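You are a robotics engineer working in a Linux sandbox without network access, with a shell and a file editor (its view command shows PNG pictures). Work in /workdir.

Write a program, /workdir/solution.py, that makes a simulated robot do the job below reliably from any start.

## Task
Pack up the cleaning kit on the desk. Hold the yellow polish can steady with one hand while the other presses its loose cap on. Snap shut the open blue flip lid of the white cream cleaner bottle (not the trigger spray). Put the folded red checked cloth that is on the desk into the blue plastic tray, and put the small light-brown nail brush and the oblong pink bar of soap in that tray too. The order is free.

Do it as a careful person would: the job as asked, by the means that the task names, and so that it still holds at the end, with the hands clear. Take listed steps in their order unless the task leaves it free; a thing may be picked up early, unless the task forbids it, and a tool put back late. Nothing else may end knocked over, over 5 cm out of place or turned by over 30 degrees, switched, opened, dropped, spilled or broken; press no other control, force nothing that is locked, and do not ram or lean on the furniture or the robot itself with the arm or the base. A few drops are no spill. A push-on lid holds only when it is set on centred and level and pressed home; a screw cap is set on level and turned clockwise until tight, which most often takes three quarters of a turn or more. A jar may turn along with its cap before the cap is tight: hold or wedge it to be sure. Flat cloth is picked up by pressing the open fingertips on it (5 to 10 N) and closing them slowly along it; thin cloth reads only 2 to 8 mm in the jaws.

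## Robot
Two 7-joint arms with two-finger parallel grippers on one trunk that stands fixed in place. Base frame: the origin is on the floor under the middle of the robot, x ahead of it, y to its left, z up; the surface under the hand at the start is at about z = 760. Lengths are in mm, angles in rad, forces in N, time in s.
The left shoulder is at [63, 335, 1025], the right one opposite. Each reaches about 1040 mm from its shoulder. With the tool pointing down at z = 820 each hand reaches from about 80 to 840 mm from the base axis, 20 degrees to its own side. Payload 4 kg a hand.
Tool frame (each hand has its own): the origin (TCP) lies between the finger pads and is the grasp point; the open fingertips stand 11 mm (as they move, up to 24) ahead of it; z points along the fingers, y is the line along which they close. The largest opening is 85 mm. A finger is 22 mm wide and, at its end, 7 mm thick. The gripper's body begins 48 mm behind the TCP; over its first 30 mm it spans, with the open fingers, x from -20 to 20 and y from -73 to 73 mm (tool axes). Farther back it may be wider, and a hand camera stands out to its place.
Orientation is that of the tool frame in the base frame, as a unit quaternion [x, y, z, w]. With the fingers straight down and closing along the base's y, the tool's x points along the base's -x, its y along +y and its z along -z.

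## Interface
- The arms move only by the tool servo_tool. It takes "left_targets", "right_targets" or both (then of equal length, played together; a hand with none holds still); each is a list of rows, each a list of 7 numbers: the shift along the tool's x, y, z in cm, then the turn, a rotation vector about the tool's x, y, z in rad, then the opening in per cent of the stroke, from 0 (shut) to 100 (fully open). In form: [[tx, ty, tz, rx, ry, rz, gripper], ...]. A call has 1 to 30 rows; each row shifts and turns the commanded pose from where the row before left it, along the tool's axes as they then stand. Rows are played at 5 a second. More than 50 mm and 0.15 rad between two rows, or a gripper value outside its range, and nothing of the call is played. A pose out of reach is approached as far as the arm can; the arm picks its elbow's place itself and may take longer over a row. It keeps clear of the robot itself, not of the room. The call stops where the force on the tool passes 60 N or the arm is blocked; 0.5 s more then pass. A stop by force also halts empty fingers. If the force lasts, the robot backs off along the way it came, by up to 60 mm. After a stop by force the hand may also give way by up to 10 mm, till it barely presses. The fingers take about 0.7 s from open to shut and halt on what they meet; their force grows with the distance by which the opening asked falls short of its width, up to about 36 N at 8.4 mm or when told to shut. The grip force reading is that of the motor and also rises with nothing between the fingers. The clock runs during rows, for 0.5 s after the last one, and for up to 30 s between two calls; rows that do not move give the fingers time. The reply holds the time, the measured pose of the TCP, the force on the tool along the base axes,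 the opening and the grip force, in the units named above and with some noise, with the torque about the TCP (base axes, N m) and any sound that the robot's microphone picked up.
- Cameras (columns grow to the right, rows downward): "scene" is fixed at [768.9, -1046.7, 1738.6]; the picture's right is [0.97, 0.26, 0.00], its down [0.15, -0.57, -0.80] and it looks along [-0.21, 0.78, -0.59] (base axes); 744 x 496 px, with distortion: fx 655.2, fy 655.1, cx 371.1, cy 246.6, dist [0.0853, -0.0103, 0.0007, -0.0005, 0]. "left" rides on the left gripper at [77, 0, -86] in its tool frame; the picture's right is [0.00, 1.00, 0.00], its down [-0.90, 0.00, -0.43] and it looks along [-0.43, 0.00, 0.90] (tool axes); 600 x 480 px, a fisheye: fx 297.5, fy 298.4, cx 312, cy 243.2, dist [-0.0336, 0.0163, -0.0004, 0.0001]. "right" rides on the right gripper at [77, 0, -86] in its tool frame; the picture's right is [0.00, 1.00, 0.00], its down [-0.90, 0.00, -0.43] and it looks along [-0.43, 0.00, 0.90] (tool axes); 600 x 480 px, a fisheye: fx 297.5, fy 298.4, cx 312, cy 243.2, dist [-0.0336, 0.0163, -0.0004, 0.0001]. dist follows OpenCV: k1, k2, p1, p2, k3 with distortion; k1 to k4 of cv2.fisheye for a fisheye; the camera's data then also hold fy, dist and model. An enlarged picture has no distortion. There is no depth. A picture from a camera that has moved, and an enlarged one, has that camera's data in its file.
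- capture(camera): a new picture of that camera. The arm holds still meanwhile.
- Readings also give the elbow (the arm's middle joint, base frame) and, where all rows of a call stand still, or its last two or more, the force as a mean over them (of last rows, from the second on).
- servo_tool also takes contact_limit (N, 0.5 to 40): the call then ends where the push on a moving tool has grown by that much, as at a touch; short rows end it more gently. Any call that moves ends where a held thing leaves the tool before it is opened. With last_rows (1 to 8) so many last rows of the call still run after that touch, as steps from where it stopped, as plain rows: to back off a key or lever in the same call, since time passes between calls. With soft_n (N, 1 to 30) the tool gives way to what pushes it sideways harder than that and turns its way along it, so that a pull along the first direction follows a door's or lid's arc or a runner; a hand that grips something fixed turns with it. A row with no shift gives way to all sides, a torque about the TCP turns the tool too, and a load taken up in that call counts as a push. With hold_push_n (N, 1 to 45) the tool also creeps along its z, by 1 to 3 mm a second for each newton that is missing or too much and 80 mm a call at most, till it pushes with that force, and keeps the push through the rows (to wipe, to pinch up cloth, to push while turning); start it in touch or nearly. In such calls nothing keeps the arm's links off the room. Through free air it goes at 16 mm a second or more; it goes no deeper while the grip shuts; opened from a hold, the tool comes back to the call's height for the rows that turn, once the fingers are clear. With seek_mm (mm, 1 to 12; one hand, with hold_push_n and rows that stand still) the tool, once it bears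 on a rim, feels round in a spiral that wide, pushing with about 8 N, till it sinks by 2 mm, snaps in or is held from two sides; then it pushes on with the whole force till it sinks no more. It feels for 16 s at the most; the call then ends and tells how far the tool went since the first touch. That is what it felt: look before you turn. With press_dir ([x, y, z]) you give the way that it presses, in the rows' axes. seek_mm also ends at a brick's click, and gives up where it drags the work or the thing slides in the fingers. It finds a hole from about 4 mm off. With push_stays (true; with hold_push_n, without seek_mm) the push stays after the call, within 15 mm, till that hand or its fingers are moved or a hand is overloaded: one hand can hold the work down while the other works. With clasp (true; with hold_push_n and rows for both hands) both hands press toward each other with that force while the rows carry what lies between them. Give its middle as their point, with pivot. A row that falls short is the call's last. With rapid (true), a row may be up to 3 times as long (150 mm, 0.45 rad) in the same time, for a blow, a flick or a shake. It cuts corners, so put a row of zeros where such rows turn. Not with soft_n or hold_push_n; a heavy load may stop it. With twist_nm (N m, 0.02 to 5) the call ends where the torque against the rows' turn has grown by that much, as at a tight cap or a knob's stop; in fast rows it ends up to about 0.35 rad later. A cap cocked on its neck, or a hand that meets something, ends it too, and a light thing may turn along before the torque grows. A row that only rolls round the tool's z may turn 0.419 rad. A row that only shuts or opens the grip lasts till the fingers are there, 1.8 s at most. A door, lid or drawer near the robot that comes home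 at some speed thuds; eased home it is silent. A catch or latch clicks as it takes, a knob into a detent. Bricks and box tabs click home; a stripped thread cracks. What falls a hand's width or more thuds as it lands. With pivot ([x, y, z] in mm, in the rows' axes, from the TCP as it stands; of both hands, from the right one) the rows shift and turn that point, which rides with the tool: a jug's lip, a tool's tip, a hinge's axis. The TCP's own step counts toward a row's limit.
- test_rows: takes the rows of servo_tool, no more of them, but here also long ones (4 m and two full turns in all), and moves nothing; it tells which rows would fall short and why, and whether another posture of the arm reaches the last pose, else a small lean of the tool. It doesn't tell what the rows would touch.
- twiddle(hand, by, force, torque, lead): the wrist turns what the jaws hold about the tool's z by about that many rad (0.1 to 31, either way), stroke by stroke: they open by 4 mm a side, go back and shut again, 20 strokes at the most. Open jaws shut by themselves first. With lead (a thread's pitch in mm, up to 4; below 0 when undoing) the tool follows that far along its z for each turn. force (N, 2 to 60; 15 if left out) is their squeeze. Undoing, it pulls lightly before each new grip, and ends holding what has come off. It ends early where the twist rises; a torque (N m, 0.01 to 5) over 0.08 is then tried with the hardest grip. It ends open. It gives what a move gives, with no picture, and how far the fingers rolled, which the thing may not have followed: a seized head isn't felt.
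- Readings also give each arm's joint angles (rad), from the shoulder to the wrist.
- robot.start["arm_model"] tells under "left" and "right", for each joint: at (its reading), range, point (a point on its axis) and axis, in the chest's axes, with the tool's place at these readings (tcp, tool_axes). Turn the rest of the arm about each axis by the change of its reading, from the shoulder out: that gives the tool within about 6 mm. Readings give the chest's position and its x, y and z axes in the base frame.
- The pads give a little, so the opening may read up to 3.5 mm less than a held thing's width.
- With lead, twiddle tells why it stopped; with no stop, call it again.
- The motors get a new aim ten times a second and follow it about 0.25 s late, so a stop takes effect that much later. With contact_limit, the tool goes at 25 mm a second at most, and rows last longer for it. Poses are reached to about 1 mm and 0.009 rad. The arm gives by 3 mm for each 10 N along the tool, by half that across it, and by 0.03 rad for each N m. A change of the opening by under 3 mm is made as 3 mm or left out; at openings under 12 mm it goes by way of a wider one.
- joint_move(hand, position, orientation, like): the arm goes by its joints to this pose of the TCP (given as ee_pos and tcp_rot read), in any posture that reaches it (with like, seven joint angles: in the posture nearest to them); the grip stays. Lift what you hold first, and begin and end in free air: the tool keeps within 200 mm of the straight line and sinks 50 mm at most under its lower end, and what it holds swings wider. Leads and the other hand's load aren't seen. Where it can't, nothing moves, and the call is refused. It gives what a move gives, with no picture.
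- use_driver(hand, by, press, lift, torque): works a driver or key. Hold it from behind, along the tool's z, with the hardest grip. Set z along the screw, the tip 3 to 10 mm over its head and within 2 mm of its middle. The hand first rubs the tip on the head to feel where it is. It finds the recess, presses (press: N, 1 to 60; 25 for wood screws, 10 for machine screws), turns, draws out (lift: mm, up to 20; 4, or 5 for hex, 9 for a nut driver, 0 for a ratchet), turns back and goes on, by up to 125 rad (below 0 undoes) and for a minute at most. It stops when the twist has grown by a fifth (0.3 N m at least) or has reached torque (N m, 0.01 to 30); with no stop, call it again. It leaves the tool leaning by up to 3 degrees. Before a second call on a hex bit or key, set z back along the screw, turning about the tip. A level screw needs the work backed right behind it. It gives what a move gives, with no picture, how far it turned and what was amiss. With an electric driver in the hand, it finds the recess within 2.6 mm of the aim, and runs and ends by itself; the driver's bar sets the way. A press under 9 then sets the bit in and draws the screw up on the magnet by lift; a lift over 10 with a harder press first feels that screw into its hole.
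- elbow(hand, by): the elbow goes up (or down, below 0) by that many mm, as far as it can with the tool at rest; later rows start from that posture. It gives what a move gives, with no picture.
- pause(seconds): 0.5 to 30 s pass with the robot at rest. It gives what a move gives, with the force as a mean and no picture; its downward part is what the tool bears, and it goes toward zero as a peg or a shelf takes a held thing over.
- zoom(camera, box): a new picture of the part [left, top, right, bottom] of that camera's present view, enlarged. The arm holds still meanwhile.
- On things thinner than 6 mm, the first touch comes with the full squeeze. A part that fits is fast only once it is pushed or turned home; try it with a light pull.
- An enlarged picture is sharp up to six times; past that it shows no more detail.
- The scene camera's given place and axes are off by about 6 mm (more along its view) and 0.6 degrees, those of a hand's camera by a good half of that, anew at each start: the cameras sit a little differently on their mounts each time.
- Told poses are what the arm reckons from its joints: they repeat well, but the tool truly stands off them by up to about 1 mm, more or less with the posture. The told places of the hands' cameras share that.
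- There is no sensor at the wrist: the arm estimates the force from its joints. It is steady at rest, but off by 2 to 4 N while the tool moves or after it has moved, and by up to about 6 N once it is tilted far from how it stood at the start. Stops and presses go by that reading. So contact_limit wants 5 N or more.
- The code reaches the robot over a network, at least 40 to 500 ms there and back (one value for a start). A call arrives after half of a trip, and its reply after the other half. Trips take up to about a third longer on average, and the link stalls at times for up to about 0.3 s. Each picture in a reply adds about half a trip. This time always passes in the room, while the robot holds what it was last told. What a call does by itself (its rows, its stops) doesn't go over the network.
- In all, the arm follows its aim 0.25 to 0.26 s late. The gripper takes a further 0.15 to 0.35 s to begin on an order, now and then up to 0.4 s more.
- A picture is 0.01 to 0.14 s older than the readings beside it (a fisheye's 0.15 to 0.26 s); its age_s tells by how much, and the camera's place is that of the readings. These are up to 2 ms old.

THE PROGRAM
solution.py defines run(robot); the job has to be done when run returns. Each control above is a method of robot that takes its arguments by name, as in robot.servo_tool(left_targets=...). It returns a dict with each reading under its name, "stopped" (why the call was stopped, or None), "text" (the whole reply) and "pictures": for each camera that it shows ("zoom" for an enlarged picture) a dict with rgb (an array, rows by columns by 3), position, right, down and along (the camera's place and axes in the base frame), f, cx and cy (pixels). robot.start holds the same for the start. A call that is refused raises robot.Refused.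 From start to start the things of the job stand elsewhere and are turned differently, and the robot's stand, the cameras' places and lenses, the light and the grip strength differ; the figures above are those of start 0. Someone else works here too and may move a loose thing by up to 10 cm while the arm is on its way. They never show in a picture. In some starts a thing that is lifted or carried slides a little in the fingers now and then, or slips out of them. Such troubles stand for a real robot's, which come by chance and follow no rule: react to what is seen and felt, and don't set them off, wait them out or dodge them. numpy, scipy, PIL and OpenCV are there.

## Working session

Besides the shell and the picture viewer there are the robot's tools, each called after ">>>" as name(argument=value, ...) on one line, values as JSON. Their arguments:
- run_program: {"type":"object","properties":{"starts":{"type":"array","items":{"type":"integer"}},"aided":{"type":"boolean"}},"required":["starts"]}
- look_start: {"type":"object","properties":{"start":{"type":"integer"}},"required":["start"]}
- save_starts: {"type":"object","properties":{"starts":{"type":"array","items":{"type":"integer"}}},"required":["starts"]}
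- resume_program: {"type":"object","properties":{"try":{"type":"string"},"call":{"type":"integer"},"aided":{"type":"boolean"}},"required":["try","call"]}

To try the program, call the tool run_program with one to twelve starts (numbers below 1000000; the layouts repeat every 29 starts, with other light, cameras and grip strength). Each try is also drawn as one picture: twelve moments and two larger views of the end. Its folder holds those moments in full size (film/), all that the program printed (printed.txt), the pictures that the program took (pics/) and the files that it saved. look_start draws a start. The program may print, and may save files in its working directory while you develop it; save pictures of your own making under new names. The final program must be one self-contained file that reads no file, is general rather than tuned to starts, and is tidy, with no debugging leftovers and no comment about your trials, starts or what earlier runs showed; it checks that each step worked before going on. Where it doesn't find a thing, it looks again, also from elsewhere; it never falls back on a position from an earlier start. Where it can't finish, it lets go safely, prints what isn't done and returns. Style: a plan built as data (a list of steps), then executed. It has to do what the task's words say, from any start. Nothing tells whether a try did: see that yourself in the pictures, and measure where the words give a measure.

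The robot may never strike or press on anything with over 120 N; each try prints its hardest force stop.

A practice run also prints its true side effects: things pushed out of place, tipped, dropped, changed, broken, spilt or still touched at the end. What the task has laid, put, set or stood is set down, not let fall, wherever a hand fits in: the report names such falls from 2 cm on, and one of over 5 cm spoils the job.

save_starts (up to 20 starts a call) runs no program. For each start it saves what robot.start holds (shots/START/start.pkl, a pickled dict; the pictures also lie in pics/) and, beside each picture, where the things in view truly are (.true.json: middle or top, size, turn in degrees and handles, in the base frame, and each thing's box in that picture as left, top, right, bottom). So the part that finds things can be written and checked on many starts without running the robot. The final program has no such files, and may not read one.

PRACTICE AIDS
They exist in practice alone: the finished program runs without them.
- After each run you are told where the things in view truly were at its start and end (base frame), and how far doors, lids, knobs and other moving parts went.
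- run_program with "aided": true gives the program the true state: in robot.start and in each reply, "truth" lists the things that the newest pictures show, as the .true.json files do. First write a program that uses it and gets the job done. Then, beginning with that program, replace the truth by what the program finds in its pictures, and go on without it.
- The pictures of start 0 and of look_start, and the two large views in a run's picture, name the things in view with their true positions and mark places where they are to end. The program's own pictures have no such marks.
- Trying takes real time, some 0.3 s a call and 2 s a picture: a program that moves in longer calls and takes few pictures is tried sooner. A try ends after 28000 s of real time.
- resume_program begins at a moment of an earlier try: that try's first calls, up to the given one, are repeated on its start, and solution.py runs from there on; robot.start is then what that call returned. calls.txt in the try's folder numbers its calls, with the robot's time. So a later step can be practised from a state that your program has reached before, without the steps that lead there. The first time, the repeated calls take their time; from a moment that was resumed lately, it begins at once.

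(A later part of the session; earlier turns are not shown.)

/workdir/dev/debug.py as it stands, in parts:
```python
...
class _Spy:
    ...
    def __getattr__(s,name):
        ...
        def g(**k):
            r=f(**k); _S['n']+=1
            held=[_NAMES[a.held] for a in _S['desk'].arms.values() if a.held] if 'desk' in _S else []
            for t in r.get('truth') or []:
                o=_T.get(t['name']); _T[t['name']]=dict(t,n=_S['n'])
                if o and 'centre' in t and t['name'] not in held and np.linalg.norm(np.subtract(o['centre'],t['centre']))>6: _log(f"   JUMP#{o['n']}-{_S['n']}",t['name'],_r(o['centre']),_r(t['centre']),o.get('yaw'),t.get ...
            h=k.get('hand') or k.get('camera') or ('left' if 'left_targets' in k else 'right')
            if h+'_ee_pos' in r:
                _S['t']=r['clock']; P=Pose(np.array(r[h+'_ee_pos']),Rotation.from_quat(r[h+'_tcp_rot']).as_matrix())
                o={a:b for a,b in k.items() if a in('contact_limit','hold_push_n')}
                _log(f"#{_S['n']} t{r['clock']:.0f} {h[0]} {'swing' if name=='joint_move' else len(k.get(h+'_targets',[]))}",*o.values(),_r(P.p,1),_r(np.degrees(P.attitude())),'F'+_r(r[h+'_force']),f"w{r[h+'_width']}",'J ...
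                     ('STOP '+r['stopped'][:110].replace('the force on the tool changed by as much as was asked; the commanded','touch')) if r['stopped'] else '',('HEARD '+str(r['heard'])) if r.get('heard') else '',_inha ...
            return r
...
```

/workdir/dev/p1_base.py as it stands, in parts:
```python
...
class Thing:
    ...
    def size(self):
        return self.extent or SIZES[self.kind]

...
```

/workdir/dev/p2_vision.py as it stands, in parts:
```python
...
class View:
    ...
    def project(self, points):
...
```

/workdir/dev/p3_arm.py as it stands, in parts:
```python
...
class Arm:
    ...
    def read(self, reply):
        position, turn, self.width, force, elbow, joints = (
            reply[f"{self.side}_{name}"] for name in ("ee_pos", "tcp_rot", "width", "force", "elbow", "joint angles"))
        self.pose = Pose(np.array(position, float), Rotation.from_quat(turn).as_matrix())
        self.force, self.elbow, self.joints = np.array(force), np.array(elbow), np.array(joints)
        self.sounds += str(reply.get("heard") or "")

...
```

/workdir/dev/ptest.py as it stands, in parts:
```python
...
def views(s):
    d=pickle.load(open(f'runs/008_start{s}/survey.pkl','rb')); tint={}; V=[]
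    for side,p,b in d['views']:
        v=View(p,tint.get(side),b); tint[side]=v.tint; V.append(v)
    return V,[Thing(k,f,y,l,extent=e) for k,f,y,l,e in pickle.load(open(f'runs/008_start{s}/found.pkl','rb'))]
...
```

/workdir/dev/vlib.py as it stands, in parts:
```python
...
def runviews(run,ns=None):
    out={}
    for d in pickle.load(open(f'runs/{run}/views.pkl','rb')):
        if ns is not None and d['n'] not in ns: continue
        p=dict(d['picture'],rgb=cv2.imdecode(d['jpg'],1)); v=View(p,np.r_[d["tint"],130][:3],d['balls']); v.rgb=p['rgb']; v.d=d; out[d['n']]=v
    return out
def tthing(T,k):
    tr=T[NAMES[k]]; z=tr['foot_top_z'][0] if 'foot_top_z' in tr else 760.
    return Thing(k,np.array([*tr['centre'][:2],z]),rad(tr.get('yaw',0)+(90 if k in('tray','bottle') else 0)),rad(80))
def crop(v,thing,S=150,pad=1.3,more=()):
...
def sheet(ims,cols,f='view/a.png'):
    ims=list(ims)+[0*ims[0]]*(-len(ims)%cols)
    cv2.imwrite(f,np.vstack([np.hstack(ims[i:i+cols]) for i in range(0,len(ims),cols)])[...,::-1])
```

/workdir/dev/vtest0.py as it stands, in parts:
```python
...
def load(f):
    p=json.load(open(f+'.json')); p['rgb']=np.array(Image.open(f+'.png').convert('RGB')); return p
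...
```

```bash
cd /workdir; sed -i 's/stopped in row \([0-9]*\) ([a-z]* hand): /r\1 /' runs/011_*/log.txt; awk '/put the soap/{f=1} f' runs/011_start3/log.txt | head -52 | cut -c1-150; echo; awk '/put the soap/{f=1} f' runs/011_start1/log.txt | grep -A32 -m1 'does not stay' | cut -c1-170; grep -B3 -A12 '^#9[345] ' runs/011_start1/log.txt | cut -c1-170 | tail -22
```

```text
== carry_out put the soap in the tray cpu8
#48 t123 l 12 [802.1,120.1,865.4] [7,24] F[2,-1,0] w84.8 J[0.3,0.9,-0.1,0.9,-0.5]   
   see#49 soap 1 [841,126] 200  q0.91 err[2,-1] 3d z775 tilt0
   JUMP#49-50 bar of soap [839,127,775] [814,48,775] 17.0 16.0 0
#50 t127 l 10 14 [821.1,122.2,820.1] [11,24] F[-2,-1,1] w84.8 J[0.3,0.8,-0.1,0.9,-0.5]   
   see#51 soap 1 [817,46] 18  q0.80 err[3,-2] 2d z775 tilt0
TROUBLE the soap is not quite where it was
== let_go left cpu9
== let_go right cpu9
== carry_out put the soap in the tray cpu9
#52 t129 l 3 [775.8,40.1,866.4] [8,24] F[0,-1,2] w84.8 J[0.3,0.8,-0,0.9,-0.6]   
   see#53 soap 1 [817,47] 18  q0.91 err[3,-1] 2d z775 tilt0
#54 t133 l 11 14 [796.6,43,820.7] [9,24] F[0,-1,-0] w84.8 J[0.3,0.7,-0,0.9,-0.6]   
   see#55 soap 1 [817,47] 15  q0.90 err[3,-1] -1d z775 tilt0
#56 t136 l 9 14 [812.7,46.5,784.2] [6,24] F[-0,-1,1] w84.8 J[0.3,0.7,-0,0.9,-0.6]   
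#57 t138 l 2 [812.8,46.2,784.7] [6,24] F[-1,-1,1] w53.1 J[0.3,0.7,-0,0.9,-0.6]   
#58 t140 l 3 [812.4,46.6,827.9] [6,24] F[-1,1,-3] w53.1 J[0.3,0.6,-0,1,-0.6]   [soap [-3,-0,10] t5]
#59 t146 l 23 [436,-182,863] [-46,24] F[2,-1,-2] w53.1 J[0,1.6,0.1,0.5,-0.2]   [soap [-3,-0,10] t5]
   see#61 tray 2 [439,-127] -4  q0.79 err[-33,-17] 88d z790 tilt0
#62 t149 l 3 [378.1,-171.3,860.9] [-34,24] F[2,0,-2] w53.1 J[0.3,1.7,0.1,0.4,-0.6]   [soap [-2,-0,9] t6]
   see#64 tray 2 [474,-109] 89  q0.83 err[2,1] 1d z790 tilt0
#65 t153 l 7 [439.5,-182.6,862.1] [-46,24] F[0,-1,-2] w53.1 J[0.1,1.6,0.1,0.5,-0.2]   [soap [-2,-0,10] t5]
   see#67 tray 2 [441,-128] -1  q0.79 err[-31,-18] -89d z790 tilt0
#68 t156 l 2 [395.3,-173.8,861.8] [-46,24] F[1,-0,-3] w53.1 J[0.1,1.7,0.1,0.4,-0.3]   [soap [-2,-0,10] t6]
   see#70 tray 2 [463,-107] 87  q0.77 err[-9,3] -1d z790 tilt0
TROUBLE the tray does not stay put
== let_go left cpu14
== put_back left cpu14
#71 t163 l 24 [813.1,43.1,828.1] [6,24] F[-0,1,-0] w53.1 J[0.3,0.6,-0.1,1,-0.5]   [soap [-2,0,10] t5]
#72 t167 l 12 6 [813.5,43.8,795.6] [6,24] F[-0,-2,-0] w53.1 J[0.3,0.7,-0.1,0.9,-0.5]   [soap [-3,-0,9] t5]
#73 t168 l 2 [813.7,43.7,795.8] [6,24] F[-0,-2,1] w73.6 J[0.3,0.7,-0.1,0.9,-0.5]   [soap [-7,-2,20] t0]
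#74 t170 l 5 [813.4,43.8,865.9] [6,24] F[-2,-1,-0] w73.6 J[0.3,0.6,-0.1,1.1,-0.5]   
#75 t172 l 2 [813.3,43.9,865.7] [6,24] F[-2,-1,0] w85.1 J[0.3,0.6,-0.1,1.1,-0.5]   
== let_go right cpu14
== carry_out put the soap in the tray cpu14
#76 t177 l 17 [541.1,480,1130] [-5,14] F[-0,0,1] w85.1 J[0.2,1.3,-0.2,1.4,0.5]   
#77 t179 r 5 [439,-340.2,1129.1] [5,36] F[-1,0,0] w85.1 J[-0.3,2,-0.4,0.8,0.5]   
#78 t181 r swing [440.2,-339.5,1130.3] [5,36] F[-1,-2,0] w85.1 J[0,2,-0.2,0.8,0.3]   
#80 t185 l 11 [440.4,120.2,1129] [-5,36] F[0,1,0] w85.1 J[-0.4,1.8,0.4,0.9,-0.9]   
#81 t187 l swing [439.5,120,1130.6] [-5,36] F[0,-0,-0] w85.1 J[-0.1,1.8,0.5,0.9,-0.9]   
#83 t191 l 8 [640,299.7,1129.1] [-0,28] F[-0,-1,0] w85.1 J[0.3,1.4,-0.1,1,0]   
#85 t195 r 9 [640.4,-141.9,1131.3] [5,28] F[-0,2,1] w85.1 J[-0.3,1.2,0.3,1.1,-0.4]   
   see#86 can 4 [839,-110] 0  q0.78 err[5,-1] z857 tilt0
   see#86 bottle 4 [572,-349] 86 lid2 q0.86 err[2,1] -4d z863 tilt0
   see#86 cap 4 [754,-189] 0  q0.86 err[4,1] z786 tilt0
   see#86 tray 4 [473,-109] 88  q0.84 err[1,1] 0d z790 tilt0
   see#86 cloth 4 [479,-54] 90  [140,180,30] err[10,6] z781 tiltNone
   see#86 soap 4 [818,46] 7  q0.88 err[3,0] -0d z775 tilt0
   see#86 brush 4 [730,93] 115  q0.89 err[3,-0] -1d z777 tilt0
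#87 t203 r 11 [537.7,-478.9,1127.4] [5,14] F[0,2,-2] w85.1 J[-0.2,1.3,-0,1.3,0.4]   
#88 t206 l 12 [777.7,47.3,866.1] [-2,24] F[0,-1,0] w85.1 J[0.3,0.9,-0.1,0.9,-0.4]   
   see#89 soap 1 [817,44] 8  q0.91 err[2,-2] 1d z775 tilt0

TROUBLE the tray does not stay put
== let_go left cpu14
== put_back left cpu14
#71 t173 l 24 [721.1,318.4,828] [62,1] F[-1,-2,-1] w53.6 J[0.3,0.9,-0.3,1.2,-1]   [soap [-3,0,10] t6]
#72 t176 l 12 6 [721,318.8,793.7] [62,1] F[-0,-2,-2] w53.6 J[0.3,0.9,-0.3,1.2,-0.9]   [soap [-4,-1,11] t6]
#73 t177 l 2 [720.9,318.9,793.8] [62,1] F[-0,-2,-1] w74.0 J[0.3,0.9,-0.3,1.2,-0.9]   [soap [-3,-1,19] t0]
#74 t179 l 5 [721.8,319.2,863.6] [62,1] F[-1,-2,-1] w74.0 J[0.3,0.8,-0.3,1.3,-1]   
#75 t180 l 2 [721.9,319,863.5] [62,1] F[-0,-1,-1] w85.2 J[0.3,0.8,-0.3,1.3,-1]   
== let_go right cpu15
== carry_out put the soap in the tray cpu15
#76 t184 l 11 [540.3,479.7,1130.8] [-5,14] F[1,1,0] w85.2 J[0.1,1.3,-0.2,1.4,0.5]   
#77 t187 r 5 [440.2,-340.5,1130.5] [5,36] F[-0,1,1] w85.2 J[-0.3,2,-0.4,0.8,0.5]   
#78 t189 r swing [440.6,-340.3,1129.6] [5,36] F[-1,0,1] w85.2 J[0,2,-0.2,0.8,0.3]   
#80 t193 l 11 [438.4,120.2,1130.4] [-5,36] F[0,0,-2] w85.2 J[-0.5,1.8,0.4,0.9,-0.8]   
#81 t195 l swing [440.4,119.7,1129.9] [-5,36] F[1,1,-2] w85.2 J[-0,1.8,0.5,0.9,-0.9]   
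#83 t198 l 8 [638.2,300.9,1131.8] [0,28] F[1,0,-2] w85.2 J[0.3,1.4,-0.1,1,0]   
#85 t202 r 9 [639.1,-139.6,1131.3] [5,28] F[-3,1,-0] w85.2 J[-0.3,1.2,0.3,1.1,-0.4]   
   see#86 can 4 [799,68] 0  q0.77 err[2,-3] z857 tilt0
   see#86 bottle 4 [618,-301] 95 lid0 q0.86 err[-2,-1] 5d z863 tilt0
   see#86 cap 4 [801,-143] 0  q0.87 err[1,-3] z786 tilt0
   see#86 tray 4 [576,-98] -8  q0.85 err[-1,-1] -1d z790 tilt0
   see#86 cloth 4 [532,-88] 85  [174,150,30] err[8,-4] z781 tiltNone
   see#86 soap 4 [722,316] 62  q0.87 err[3,-1] 0d z775 tilt0
   see#86 brush 4 [787,155] 158  q0.86 err[4,-3] -2d z777 tilt0
#87 t209 r 11 [540.5,-480.8,1128.5] [5,14] F[-2,0,1] w85.2 J[-0.2,1.3,-0,1.4,0.4]   
#88 t212 l 10 [721.8,315.2,870.6] [62,-0] F[1,-2,-2] w85.2 J[0.4,0.8,-0.4,1.4,-0.9]   
   see#89 soap 1 [721,316] 62  q0.86 err[2,-1] 0d z775 tilt0
#90 t216 l 10 14 [722.2,316.6,822] [62,0] F[-0,-2,-2] w85.2 J[0.4,0.9,-0.4,1.3,-0.9]   
   see#91 soap 1 [720,315] 62  q0.92 err[1,-2] 0d z775 tilt0
#92 t219 l 9 14 [720,315.1,780.9] [62,0] F[0,-1,-0] w85.2 J[0.4,0.9,-0.4,1.2,-0.9]   
#93 t221 l 2 [719.9,315.3,781.8] [62,0] F[1,-1,-2] w54.0 J[0.4,0.9,-0.4,1.2,-0.9]   
#94 t222 l 3 [719.6,315.2,826.3] [62,0] F[0,-3,-2] w54.0 J[0.4,0.9,-0.4,1.3,-0.9]   [soap [1,-0,6] t2]
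#95 t228 l 29 [603.4,76.3,984] [-55,13] F[1,0,-1] w2.0 J[0,1.3,-0.1,1,0.6] STOP r22 the held thing left the tool; the commanded pose is now the measured one HEARD thud [s
#90 t216 l 10 14 [722.2,316.6,822] [62,0] F[-0,-2,-2] w85.2 J[0.4,0.9,-0.4,1.3,-0.9]   
   see#91 soap 1 [720,315] 62  q0.92 err[1,-2] 0d z775 tilt0
#92 t219 l 9 14 [720,315.1,780.9] [62,0] F[0,-1,-0] w85.2 J[0.4,0.9,-0.4,1.2,-0.9]   
#93 t221 l 2 [719.9,315.3,781.8] [62,0] F[1,-1,-2] w54.0 J[0.4,0.9,-0.4,1.2,-0.9]   
#94 t222 l 3 [719.6,315.2,826.3] [62,0] F[0,-3,-2] w54.0 J[0.4,0.9,-0.4,1.3,-0.9]   [soap [1,-0,6] t2]
#95 t228 l 29 [603.4,76.3,984] [-55,13] F[1,0,-1] w2.0 J[0,1.3,-0.1,1,0.6] STOP r22 the held thing left the tool; the commanded pose is now the measured one HEARD thud [s
TROUBLE the left hand was stopped: r22 the held thing left the tool; the commanded pose is now the measured one
== let_go left cpu20
== put_back left cpu20
TROUBLE the soap is not in the left hand, whose jaws read 2 mm
#96 t229 l 2 [603.5,76.2,983.9] [-55,13] F[-1,-1,-1] w22.0 J[0,1.3,-0.1,1,0.6]   [soap [-95,-23,182] t84]
#97 t231 l 5 [603,76.4,1054.1] [-55,13] F[-1,-2,-3] w22.0 J[0,1.1,-0.1,1.2,0.6]   
#98 t233 l 2 [603,76.4,1053.8] [-55,13] F[-1,-2,-3] w85.2 J[0,1.1,-0.1,1.2,0.6]   
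== let_go right cpu20
== carry_out put the nail brush in the tray cpu20
#99 t234 l 2 [603,76.4,1053.8] [-55,13] F[-0,-2,-3] w72.4 J[0,1.1,-0.1,1.2,0.6]   
#100 t237 l 8 [754.4,174.1,868.9] [-31,24] F[-0,-2,-1] w72.4 J[0,1.2,-0.3,0.7,0.6]   
   see#101 brush 1 [784,157] 161  q0.90 err[1,-1] 1d z777 tilt0
```

```bash
cd /workdir && awk '/put the cloth/{f=1} f' runs/011_start4/log.txt | head -36 | cut -c1-150; echo ...;  grep -B14 -A1 -m1 'the soap is not where' runs/011_start4/log.txt | cut -c1-190; echo ...; grep -B22 -m1 'the cap is not where' runs/011_start4/log.txt | cut -c1-190; echo; grep -B6 -A3 'no way there' runs/011_start1/log.txt | cut -c1-150; for s in 0 1 3; do grep -E 'edge|snap$|HEARD' runs/011_start$s/log.txt | cut -c1-130; done
```

```text
== carry_out put the cloth in the tray cpu7
#30 t67 r 9 [539.3,-479.3,1130.3] [5,14] F[-1,-1,1] w84.8 J[-0.2,1.3,-0,1.4,0.4]   
#31 t70 l 10 [479.3,222.6,934.5] [5,0] F[0,2,0] w85.2 J[0.2,1.7,-0.1,1,-0.2]   
   see#32 cloth 1 [479,235] 90  [188,172,30] err[11,8] z765 tiltNone
#33 t75 l 17 14 [478.5,234.9,854.9] [4,-0] F[0,0,-1] w85.2 J[0.2,1.9,-0.1,0.8,-0.2]   
   see#34 cloth 1 [478,235] 2  [174,186,30] err[10,8] z765 tiltNone
#35 t78 l 10 14 [477.4,235.3,804.5] [4,-0] F[1,-0,-2] w85.2 J[0.2,1.9,-0.2,0.6,-0.1]   
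#36 t81 l 13 6 [477.5,234.9,773.6] [4,-0] F[0,1,3] w85.2 J[0.1,1.9,-0.2,0.6,-0.1] STOP r13 touch pose now l  
#37 t82 l 3 8 [477.6,235.2,773] [4,0] F[-0,1,8] w85.6 J[0.1,1.9,-0.2,0.6,-0.1]   
#38 t86 l 23 8 [479.3,234.6,781] [4,0] F[0,0,1] w62.8 J[0.1,1.9,-0.2,0.6,-0.1] STOP r6 the held thing left the tool; the commanded pose is now the mea
TROUBLE the cloth is not in the left hand, whose jaws read 63 mm
== let_go left cpu7
#39 t87 l 2 [479.9,234.6,781] [4,0] F[-1,0,-0] w84.8 J[0.1,1.9,-0.2,0.6,-0.1]   
== let_go right cpu7
== carry_out put the cloth in the tray cpu7
#40 t89 l 5 [477.5,235.1,935.7] [3,-0] F[0,0,0] w84.8 J[0.2,1.7,-0.1,1,-0.2]   
   see#41 cloth 1 [482,237] 90  [176,180,30] err[11,6] z766 tiltNone
#42 t94 l 17 14 [480.7,237.7,854.9] [2,-0] F[1,-1,0] w84.8 J[0.2,1.8,-0.1,0.8,-0.1]   
   see#43 cloth 1 [482,239] 90  [176,180,30] err[11,8] z766 tiltNone
#44 t96 l 10 14 [481.6,238.2,805.2] [2,0] F[1,-2,-1] w84.8 J[0.1,1.9,-0.1,0.6,-0.1]   
#45 t100 l 14 6 [481.7,237.9,773.6] [2,0] F[2,1,1] w85.2 J[0.1,1.9,-0.1,0.6,-0.1] STOP r14 touch pose now l  
#46 t101 l 3 8 [482,237.6,772.9] [2,0] F[-1,-2,7] w85.6 J[0.1,1.9,-0.1,0.5,-0.1]   
   JUMP#46-47 checked cloth [471,231,766] [475,234,772] None None None
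#47 t107 l 23 8 [482.9,238.3,787.3] [2,1] F[-2,3,6] w5.2 J[0.1,1.9,-0.1,0.6,-0.1]   
#48 t110 l 12 [482.6,238.8,954.6] [2,0] F[-2,-1,-1] w5.2 J[0.2,1.7,-0.1,1.1,-0.2]   [cloth [-7,1,36] tNone]
#49 t114 l 12 [493.5,-10.4,981.7] [-13,1] F[-0,-1,1] w5.2 J[0.1,1.2,-0,1.3,-0.4]   [cloth [-8,2,36] tNone]
   see#51 tray 2 [480,-65] 79  q0.80 err[-3,1] 1d z790 tilt0
#52 t123 l 13 8 [494.2,-8.8,798.7] [-13,1] F[-2,-1,3] w5.2 J[0,1.5,-0,0.9,-0.4]   [cloth [-8,1,17] tNone]
#53 t125 l 2 [493.9,-9.3,797.4] [-14,0] F[-1,-0,0] w49.6 J[0,1.5,-0,0.9,-0.4]   [cloth [-8,2,16] tNone]
#54 t127 l 5 [493.5,-9.1,872.6] [-14,0] F[0,-0,-2] w49.6 J[0.1,1.4,-0,1,-0.4]   
#55 t128 l 2 [493.6,-9.3,872.7] [-14,0] F[-1,-1,-1] w85.2 J[0.1,1.4,-0,1,-0.4]   
#56 t130 l 4 [466,11.6,959.8] [-38,10] F[-0,1,-3] w85.2 J[-0,1.6,0,0.9,-0]   
   see#57 cloth 1 [496,-4] 72  [129,175,30] err[10,5] z781 tiltNone
== carry_out put the soap in the tray cpu9
#58 t134 l 10 [728.5,205,865.1] [-7,24] F[2,-2,-1] w85.2 J[0.1,1.4,-0.1,0.6,-0]   
   see#59 soap 1 [769,202] 182  q0.89 err[-0,2] -0d z775 tilt0
...
#64 t144 l 3 [764.6,203,827.9] [-8,24] F[1,-0,-2] w53.2 J[0.1,1.3,-0.1,0.6,-0]   [soap [1,0,10] t5]
#65 t150 l 22 [503.1,-145.6,861.2] [-71,24] F[0,0,-0] w53.2 J[-0.3,1.5,0.1,0.6,0.5]   [soap [1,-0,10] t5]
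   see#67 tray 2 [453,-73] -12  q0.74 err[-30,-7] -90d z790 tilt0
#68 t152 l 1 [505.3,-131.2,861.2] [-72,24] F[0,1,-3] w53.2 J[-0.4,1.5,0.1,0.5,0.5]   [soap [-0,-0,10] t5]
   see#70 tray 2 [481,-61] 78  q0.81 err[-2,5] 0d z790 tilt0
   see#72 tray 2 [453,-73] -12  q0.74 err[-30,-7] -90d z790 tilt0
   see#74 tray 2 [454,-73] -12  q0.74 err[-29,-7] -90d z790 tilt0
#75 t159 l 11 10 [507,-131.1,807.9] [-72,24] F[-1,1,-1] w53.2 J[-0.3,1.5,0.1,0.4,0.5]   [soap [0,-1,10] t5]
#76 t161 l 11 6 [507.1,-131.9,788.1] [-72,24] F[-0,2,0] w53.2 J[-0.3,1.5,0.1,0.4,0.5] STOP r10 touch pose now l  [soap [0,-1,10] t5]
#77 t163 l 2 [507.1,-131.9,788.1] [-72,24] F[-0,2,0] w67.6 J[-0.3,1.5,0.1,0.4,0.5]   [soap [-0,1,10] t0]
#78 t165 l 5 [507,-131.6,863.2] [-72,24] F[-1,2,-0] w67.6 J[-0.4,1.5,0.1,0.6,0.5]   
#79 t166 l 2 [507.2,-131.7,863.2] [-72,24] F[-1,2,-0] w85.2 J[-0.4,1.5,0.1,0.6,0.5]   
#80 t168 l 5 [483.4,-110.2,960.1] [-46,10] F[1,-0,0] w85.2 J[-0.1,1.2,0.1,1.1,-0.1]   
   see#81 soap 1 NONE {'centre': [507.0, -136.0, 779.0], 'yaw': 110.0, 'tilt': 0, 'foot_top_z': [764.0, 794.0], 'n': 81}    
TROUBLE the soap is not where it was
== let_go left cpu14
...
#125 t266 l 5 [514.4,-136.4,894.7] [-59,12] F[-0,1,-1] w50.4 J[-0.2,1.2,0.1,1,0.2]   
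#126 t268 l 2 [514.3,-136.3,894.4] [-59,12] F[0,0,-1] w85.2 J[-0.2,1.2,0.1,1,0.2]   
#127 t269 l 3 [489.7,-111.3,959.3] [-46,10] F[-0,1,-1] w85.2 J[-0.1,1.2,0.1,1.1,-0]   
   see#128 brush 1 [529,-130] 300  q0.86 err[2,5] 0d z808 tilt11
== carry_out press the cap on the can cpu26
#129 t274 l 18 [540.6,480.3,1131.9] [-5,14] F[-0,2,0] w85.2 J[0.2,1.3,-0.2,1.4,0.5]   
#130 t275 r 1 [540.5,-481.2,1128.9] [5,14] F[-2,-1,1] w84.8 J[-0.1,1.3,-0.1,1.4,0.5]   
   JUMP#131-131 lid [750,-140,786] [940,-700,970] 0.0 -80.0 0
#131 t283 r swing [700.1,-379.8,1129.3] [-4,88] F[-3,-4,4] w84.8 J[-0,2.2,0,-1,-0]   
   JUMP#131-132 lid [940,-700,970] [750,-140,786] -80.0 0.0 0
#132 t288 r 18 [679.5,120.6,886.8] [-5,85] F[-3,-4,4] w84.8 J[-0.2,1.3,-1.1,-1.4,0.6]   
   see#133 can 1 [797,111] 0  q0.84 err[-1,-0] z857 tilt0
   edge can [800.4,109.7,916.8] err [2.4,-1.3,-3.2]
#134 t291 r 13 14 [740.6,115,882.3] [-5,85] F[-4,-3,5] w84.8 J[-0.2,1.2,-1,-1.2,0.7]   
   see#135 can 1 [800,110] 0  q0.85 err[2,-1] z857 tilt0
   edge can [802,109.6,917] err [4,-1.4,-3]
#136 t295 r 13 14 [799.6,110,878.4] [-5,85] F[-4,-4,4] w84.8 J[-0.1,1,-1,-1.1,0.8]   
#137 t298 r 2 [799.4,110.2,878.8] [-5,85] F[-4,-4,4] w56.4 J[-0.1,1,-1,-1.1,0.8]   
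#138 t303 l 23 [725.3,-98.8,869.5] [-60,31] F[-1,2,-3] w85.2 J[-0.2,0.9,-0.1,0.8,0.7]   
   see#139 cap 1 [751,-139] 0  q0.61 err[1,1] z786 tilt0
#140 t306 l 9 14 [739.3,-120.4,832.9] [-60,31] F[-2,-1,1] w85.2 J[-0.2,0.8,-0.1,0.8,0.7]   
   see#141 cap 1 NONE {'centre': [750.0, -140.0, 786.0], 'yaw': 0.0, 'tilt': 0, 'foot_top_z': [760.0, 812.0], 'n': 141}    
TROUBLE the cap is not where it was

   JUMP#155-156 lid [799,69,957] [799,69,950] 1.0 1.0 0
#156 t361 l 6 6 [793.8,69.5,878.2] [-8,85] F[4,1,-3] w56.4 J[-0.1,1.7,-0.3,-1.2,0.2] STOP r6 touch pose now li  [can [-20,-0,7] t0]
#157 t362 l 2 [792.8,69.9,878.5] [-8,85] F[3,-0,-2] w85.2 J[-0.1,1.7,-0.3,-1.2,0.2]   [can [-21,0,7] t0]
#158 t365 l 8 [684.2,84.2,888.1] [-8,85] F[5,-0,-2] w85.2 J[-0.1,2,-0.4,-1.5,0.1]   
== carry_out put the soap in the tray cpu26
#159 t369 l 11 [700.7,379,1128.9] [4,88] F[4,1,-2] w85.2 J[0,2.2,0,-1,-0]   
TROUBLE it found no way there; nothing moved
== let_go left cpu26
== let_go right cpu26
== carry_out put the soap in the tray cpu26
#21 t60 r 6 28 [569,-353.9,998.4] [-3,1] F[-3,-1,28] w0.0 J[-0.2,1.3,0.1,1.3,-0.1]  HEARD click 
   edge can [679.7,-107.2,919] err [-2.3,-0.2,-1]
   edge can [680,-106.3,919] err [-2,0.7,-1]
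   edge can [680.2,-106.6,919.5] err [-1.8,0.4,-0.5]
   edge cap [674.2,-103,957.4] err [-1.8,0,-2.5]
   edge can [680.2,-106.6,919.5] err [-1.8,0.4,-0.5]
   edge cap [680.3,-106.8,958] err [-2.7,1.2,-3]
#112 t279 r 6 20 [683.9,-108.8,957.7] [-30,12] F[-5,-3,18] w56.2 J[0,0.9,0.2,1.3,-1]  HEARD snap [cap [-4,-1,7] t0]
#20 t55 r 6 20 [619.3,-303.4,998.6] [0,0] F[-2,-1,20] w0.0 J[-0.3,1.1,0.2,1.4,-0.2]  HEARD click 
#95 t228 l 29 [603.4,76.3,984] [-55,13] F[1,0,-1] w2.0 J[0,1.3,-0.1,1,0.6] STOP r22 the held thing left the tool; the commanded po
   edge can [798.8,69.2,921.5] err [1.8,-1.8,1.5]
   edge can [793.3,70,923] err [-3.7,-1,3]
   edge can [704,68.2,923.2] err [-3,-0.8,3.2]
   edge cap [698.3,68.7,961.6] err [-4.7,-1.3,1.6]
   edge can [704,68.2,923.2] err [-3,-0.8,3.2]
   edge cap [704.7,68.2,961.8] err [-4.3,-0.8,2.8]
#150 t347 r 6 28 [703.3,70.7,1001.4] [15,24] F[-8,-3,28] w0.0 J[-0.1,0.7,0.2,1.1,-0.4]  HEARD snap 
#20 t56 r 6 20 [572.4,-350.7,999.4] [-1,0] F[-2,-2,20] w0.0 J[-0.3,1.3,0.1,1.3,-0.1]  HEARD click 
   edge can [838.9,-115,921.2] err [4.9,-6,1.2]
   edge can [836.2,-112,923.2] err [2.2,-3,3.2]
   edge can [834.9,-111.9,923.8] err [1.9,-1.9,3.8]
   edge cap [836.9,-114.5,962.2] err [0.9,-1.5,2.2]
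   edge can [834.9,-112,923.8] err [1.9,-2,3.8]
   edge cap [834.5,-111.2,962.8] err [0.5,-1.2,2.9]
#155 t343 r 6 28 [834.4,-112,1001.3] [-15,33] F[-6,-1,27] w0.0 J[0.2,0.6,0.1,1.1,-0.7]  HEARD snap 
```

```bash
cd /workdir && cat > dev/v5.py <<'E'
exec(open('dev/vlib.py').read())
# usage: v5.py run:n:kind ...
ims=[]
for a in sys.argv[1:]:
    run,n,k=a.split(':'); n=int(n); ds=[d['n'] for d in pickle.load(open(f'runs/{run}/views.pkl','rb'))]; n=min(ds,key=lambda m:abs(m-n))
    v=runviews(run,[n])[n]; t=tthing(v.d['truth'],k); ims.append(crop(v,t,230,1.9))
    p=np.round(v.project(t.foot+[0,0,t.size[2]])).astype(int).clip(4,[595,475]); sl=np.s_[p[1]-4:p[1]+5,p[0]-4:p[0]+5]
    print(a,n,'u %.2f v %.2f light %.0f'%(v.u[sl].mean(),v.v[sl].mean(),v.light[sl].mean()))
sheet(ims,3)
E
sed -i "s/_T\[t\['name'\]\]=dict(t,n=_S\['n'\])/_T[t['name']]=dict(t,n=_S['n'])/; s/for t in r.get('truth') or \[\]:$/for t in [t for t in r.get('truth') or [] if t['name'] in _NAMES.values() and t.get('centre',[0,0])[1]>-650]:/" dev/debug.py
python3 dev/v5.py 011_start4:81:soap 011_start4:95:soap 011_start4:139:cap 011_start4:141:cap 011_start1:168:soap 011_start1:165:soap && echo ok
```

```text
011_start4:81:soap 81 u -0.09 v 0.22 light 235
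011_start4:95:soap 95 u -0.06 v 0.00 light 29
011_start4:139:cap 139 u -0.06 v -0.61 light 205
011_start4:141:cap 141 u -0.05 v -0.51 light 194
011_start1:168:soap 167 u 0.25 v 0.23 light 142
011_start1:165:soap 165 u 0.21 v 0.25 light 189
ok
```

View /workdir/view/a.png

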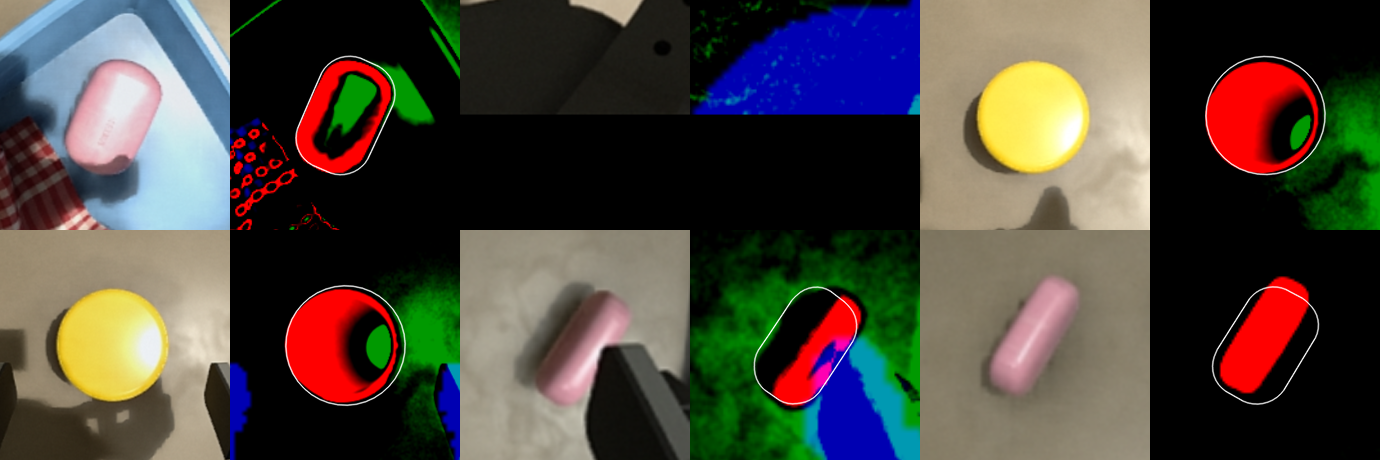

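```bash
cd /workdir && tail -32 runs/011_start1/log.txt | cut -c1-150; ls runs/011_start1/film | head -20
```

```text
#158 t365 l 8 [684.2,84.2,888.1] [-8,85] F[5,-0,-2] w85.2 J[-0.1,2,-0.4,-1.5,0.1]   
== carry_out put the soap in the tray cpu26
#159 t369 l 11 [700.7,379,1128.9] [4,88] F[4,1,-2] w85.2 J[0,2.2,0,-1,-0]   
TROUBLE it found no way there; nothing moved
== let_go left cpu26
== let_go right cpu26
== carry_out put the soap in the tray cpu26
#160 t377 l swing [539.9,479.6,1129.6] [-5,14] F[1,-1,-0] w85.2 J[0,1.3,-0.1,1.4,0.5]   
#161 t379 r 5 [439.5,-339.9,1129.1] [5,36] F[-1,-1,1] w85.2 J[-0.1,2,-0.3,0.8,0.4]   
#163 t384 l 11 [439.4,121.5,1130.5] [-5,36] F[1,1,-1] w85.2 J[-0.6,1.8,0.4,0.9,-0.8]   
#164 t387 l swing [439.9,120.3,1129.9] [-5,36] F[0,0,-2] w85.2 J[-0.1,1.8,0.5,0.9,-0.9]   
#166 t390 l 8 [639.7,300.5,1129.7] [-0,28] F[1,-2,-2] w85.2 J[0.3,1.4,-0.1,1,0]   
#168 t394 r 9 [640.9,-140.1,1131.3] [5,28] F[-0,2,1] w85.2 J[-0.5,1.2,0.4,1.1,-0.5]   
#169 t397 r swing [640.2,-140.9,1130.4] [5,28] F[-3,2,-1] w85.2 J[-0,1.2,0.2,1.1,-0.3]   
   see#170 can 4 [894,184] 0  q0.37 err[96,115] z857 tilt0
   see#170 bottle 4 [618,-301] 95 lid0 q0.86 err[-2,-1] 5d z863 tilt0
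   see#170 cap 4 NONE {'centre': [798.0, 69.0, 950.0], 'yaw': 1.0, 'tilt': 0, 'foot_top_z': [924.0, 976.0], 'n': 170}    
   see#170 tray 4 [575,-98] -8  q0.85 err[-2,-1] -1d z790 tilt0
   see#170 cloth 4 [532,-87] 85  [172,150,30] err[8,-3] z781 tiltNone
   see#170 soap 4 [935,-402] 130  q0.62 err[328,-544] -15d z788 tilt84
   see#170 brush 4 [659,-72] 290  q0.70 err[2,-3] -3d z781 tilt0
TROUBLE no grasp reaches the soap
== let_go left cpu31
== let_go right cpu31
== carry_out put the soap in the tray cpu31
TROUBLE no grasp reaches the soap
== let_go left cpu31
== let_go right cpu31
== park left cpu31
#171 t402 l 6 [538.8,480,1129.1] [-5,14] F[-0,-1,-1] w85.2 J[0.3,1.3,-0.2,1.4,0.6]   
== park right cpu31
#172 t406 r 11 [539.7,-479.5,1129.9] [5,14] F[-3,2,-1] w85.2 J[0.1,1.3,-0.1,1.4,0.5]   
00_0s.png
01_25s.png
02_51s.png
03_70s.png
04_97s.png
05_124s.png
06_163s.png
07_195s.png
08_233s.png
09_275s.png
10_347s.png
11_406s.png
```

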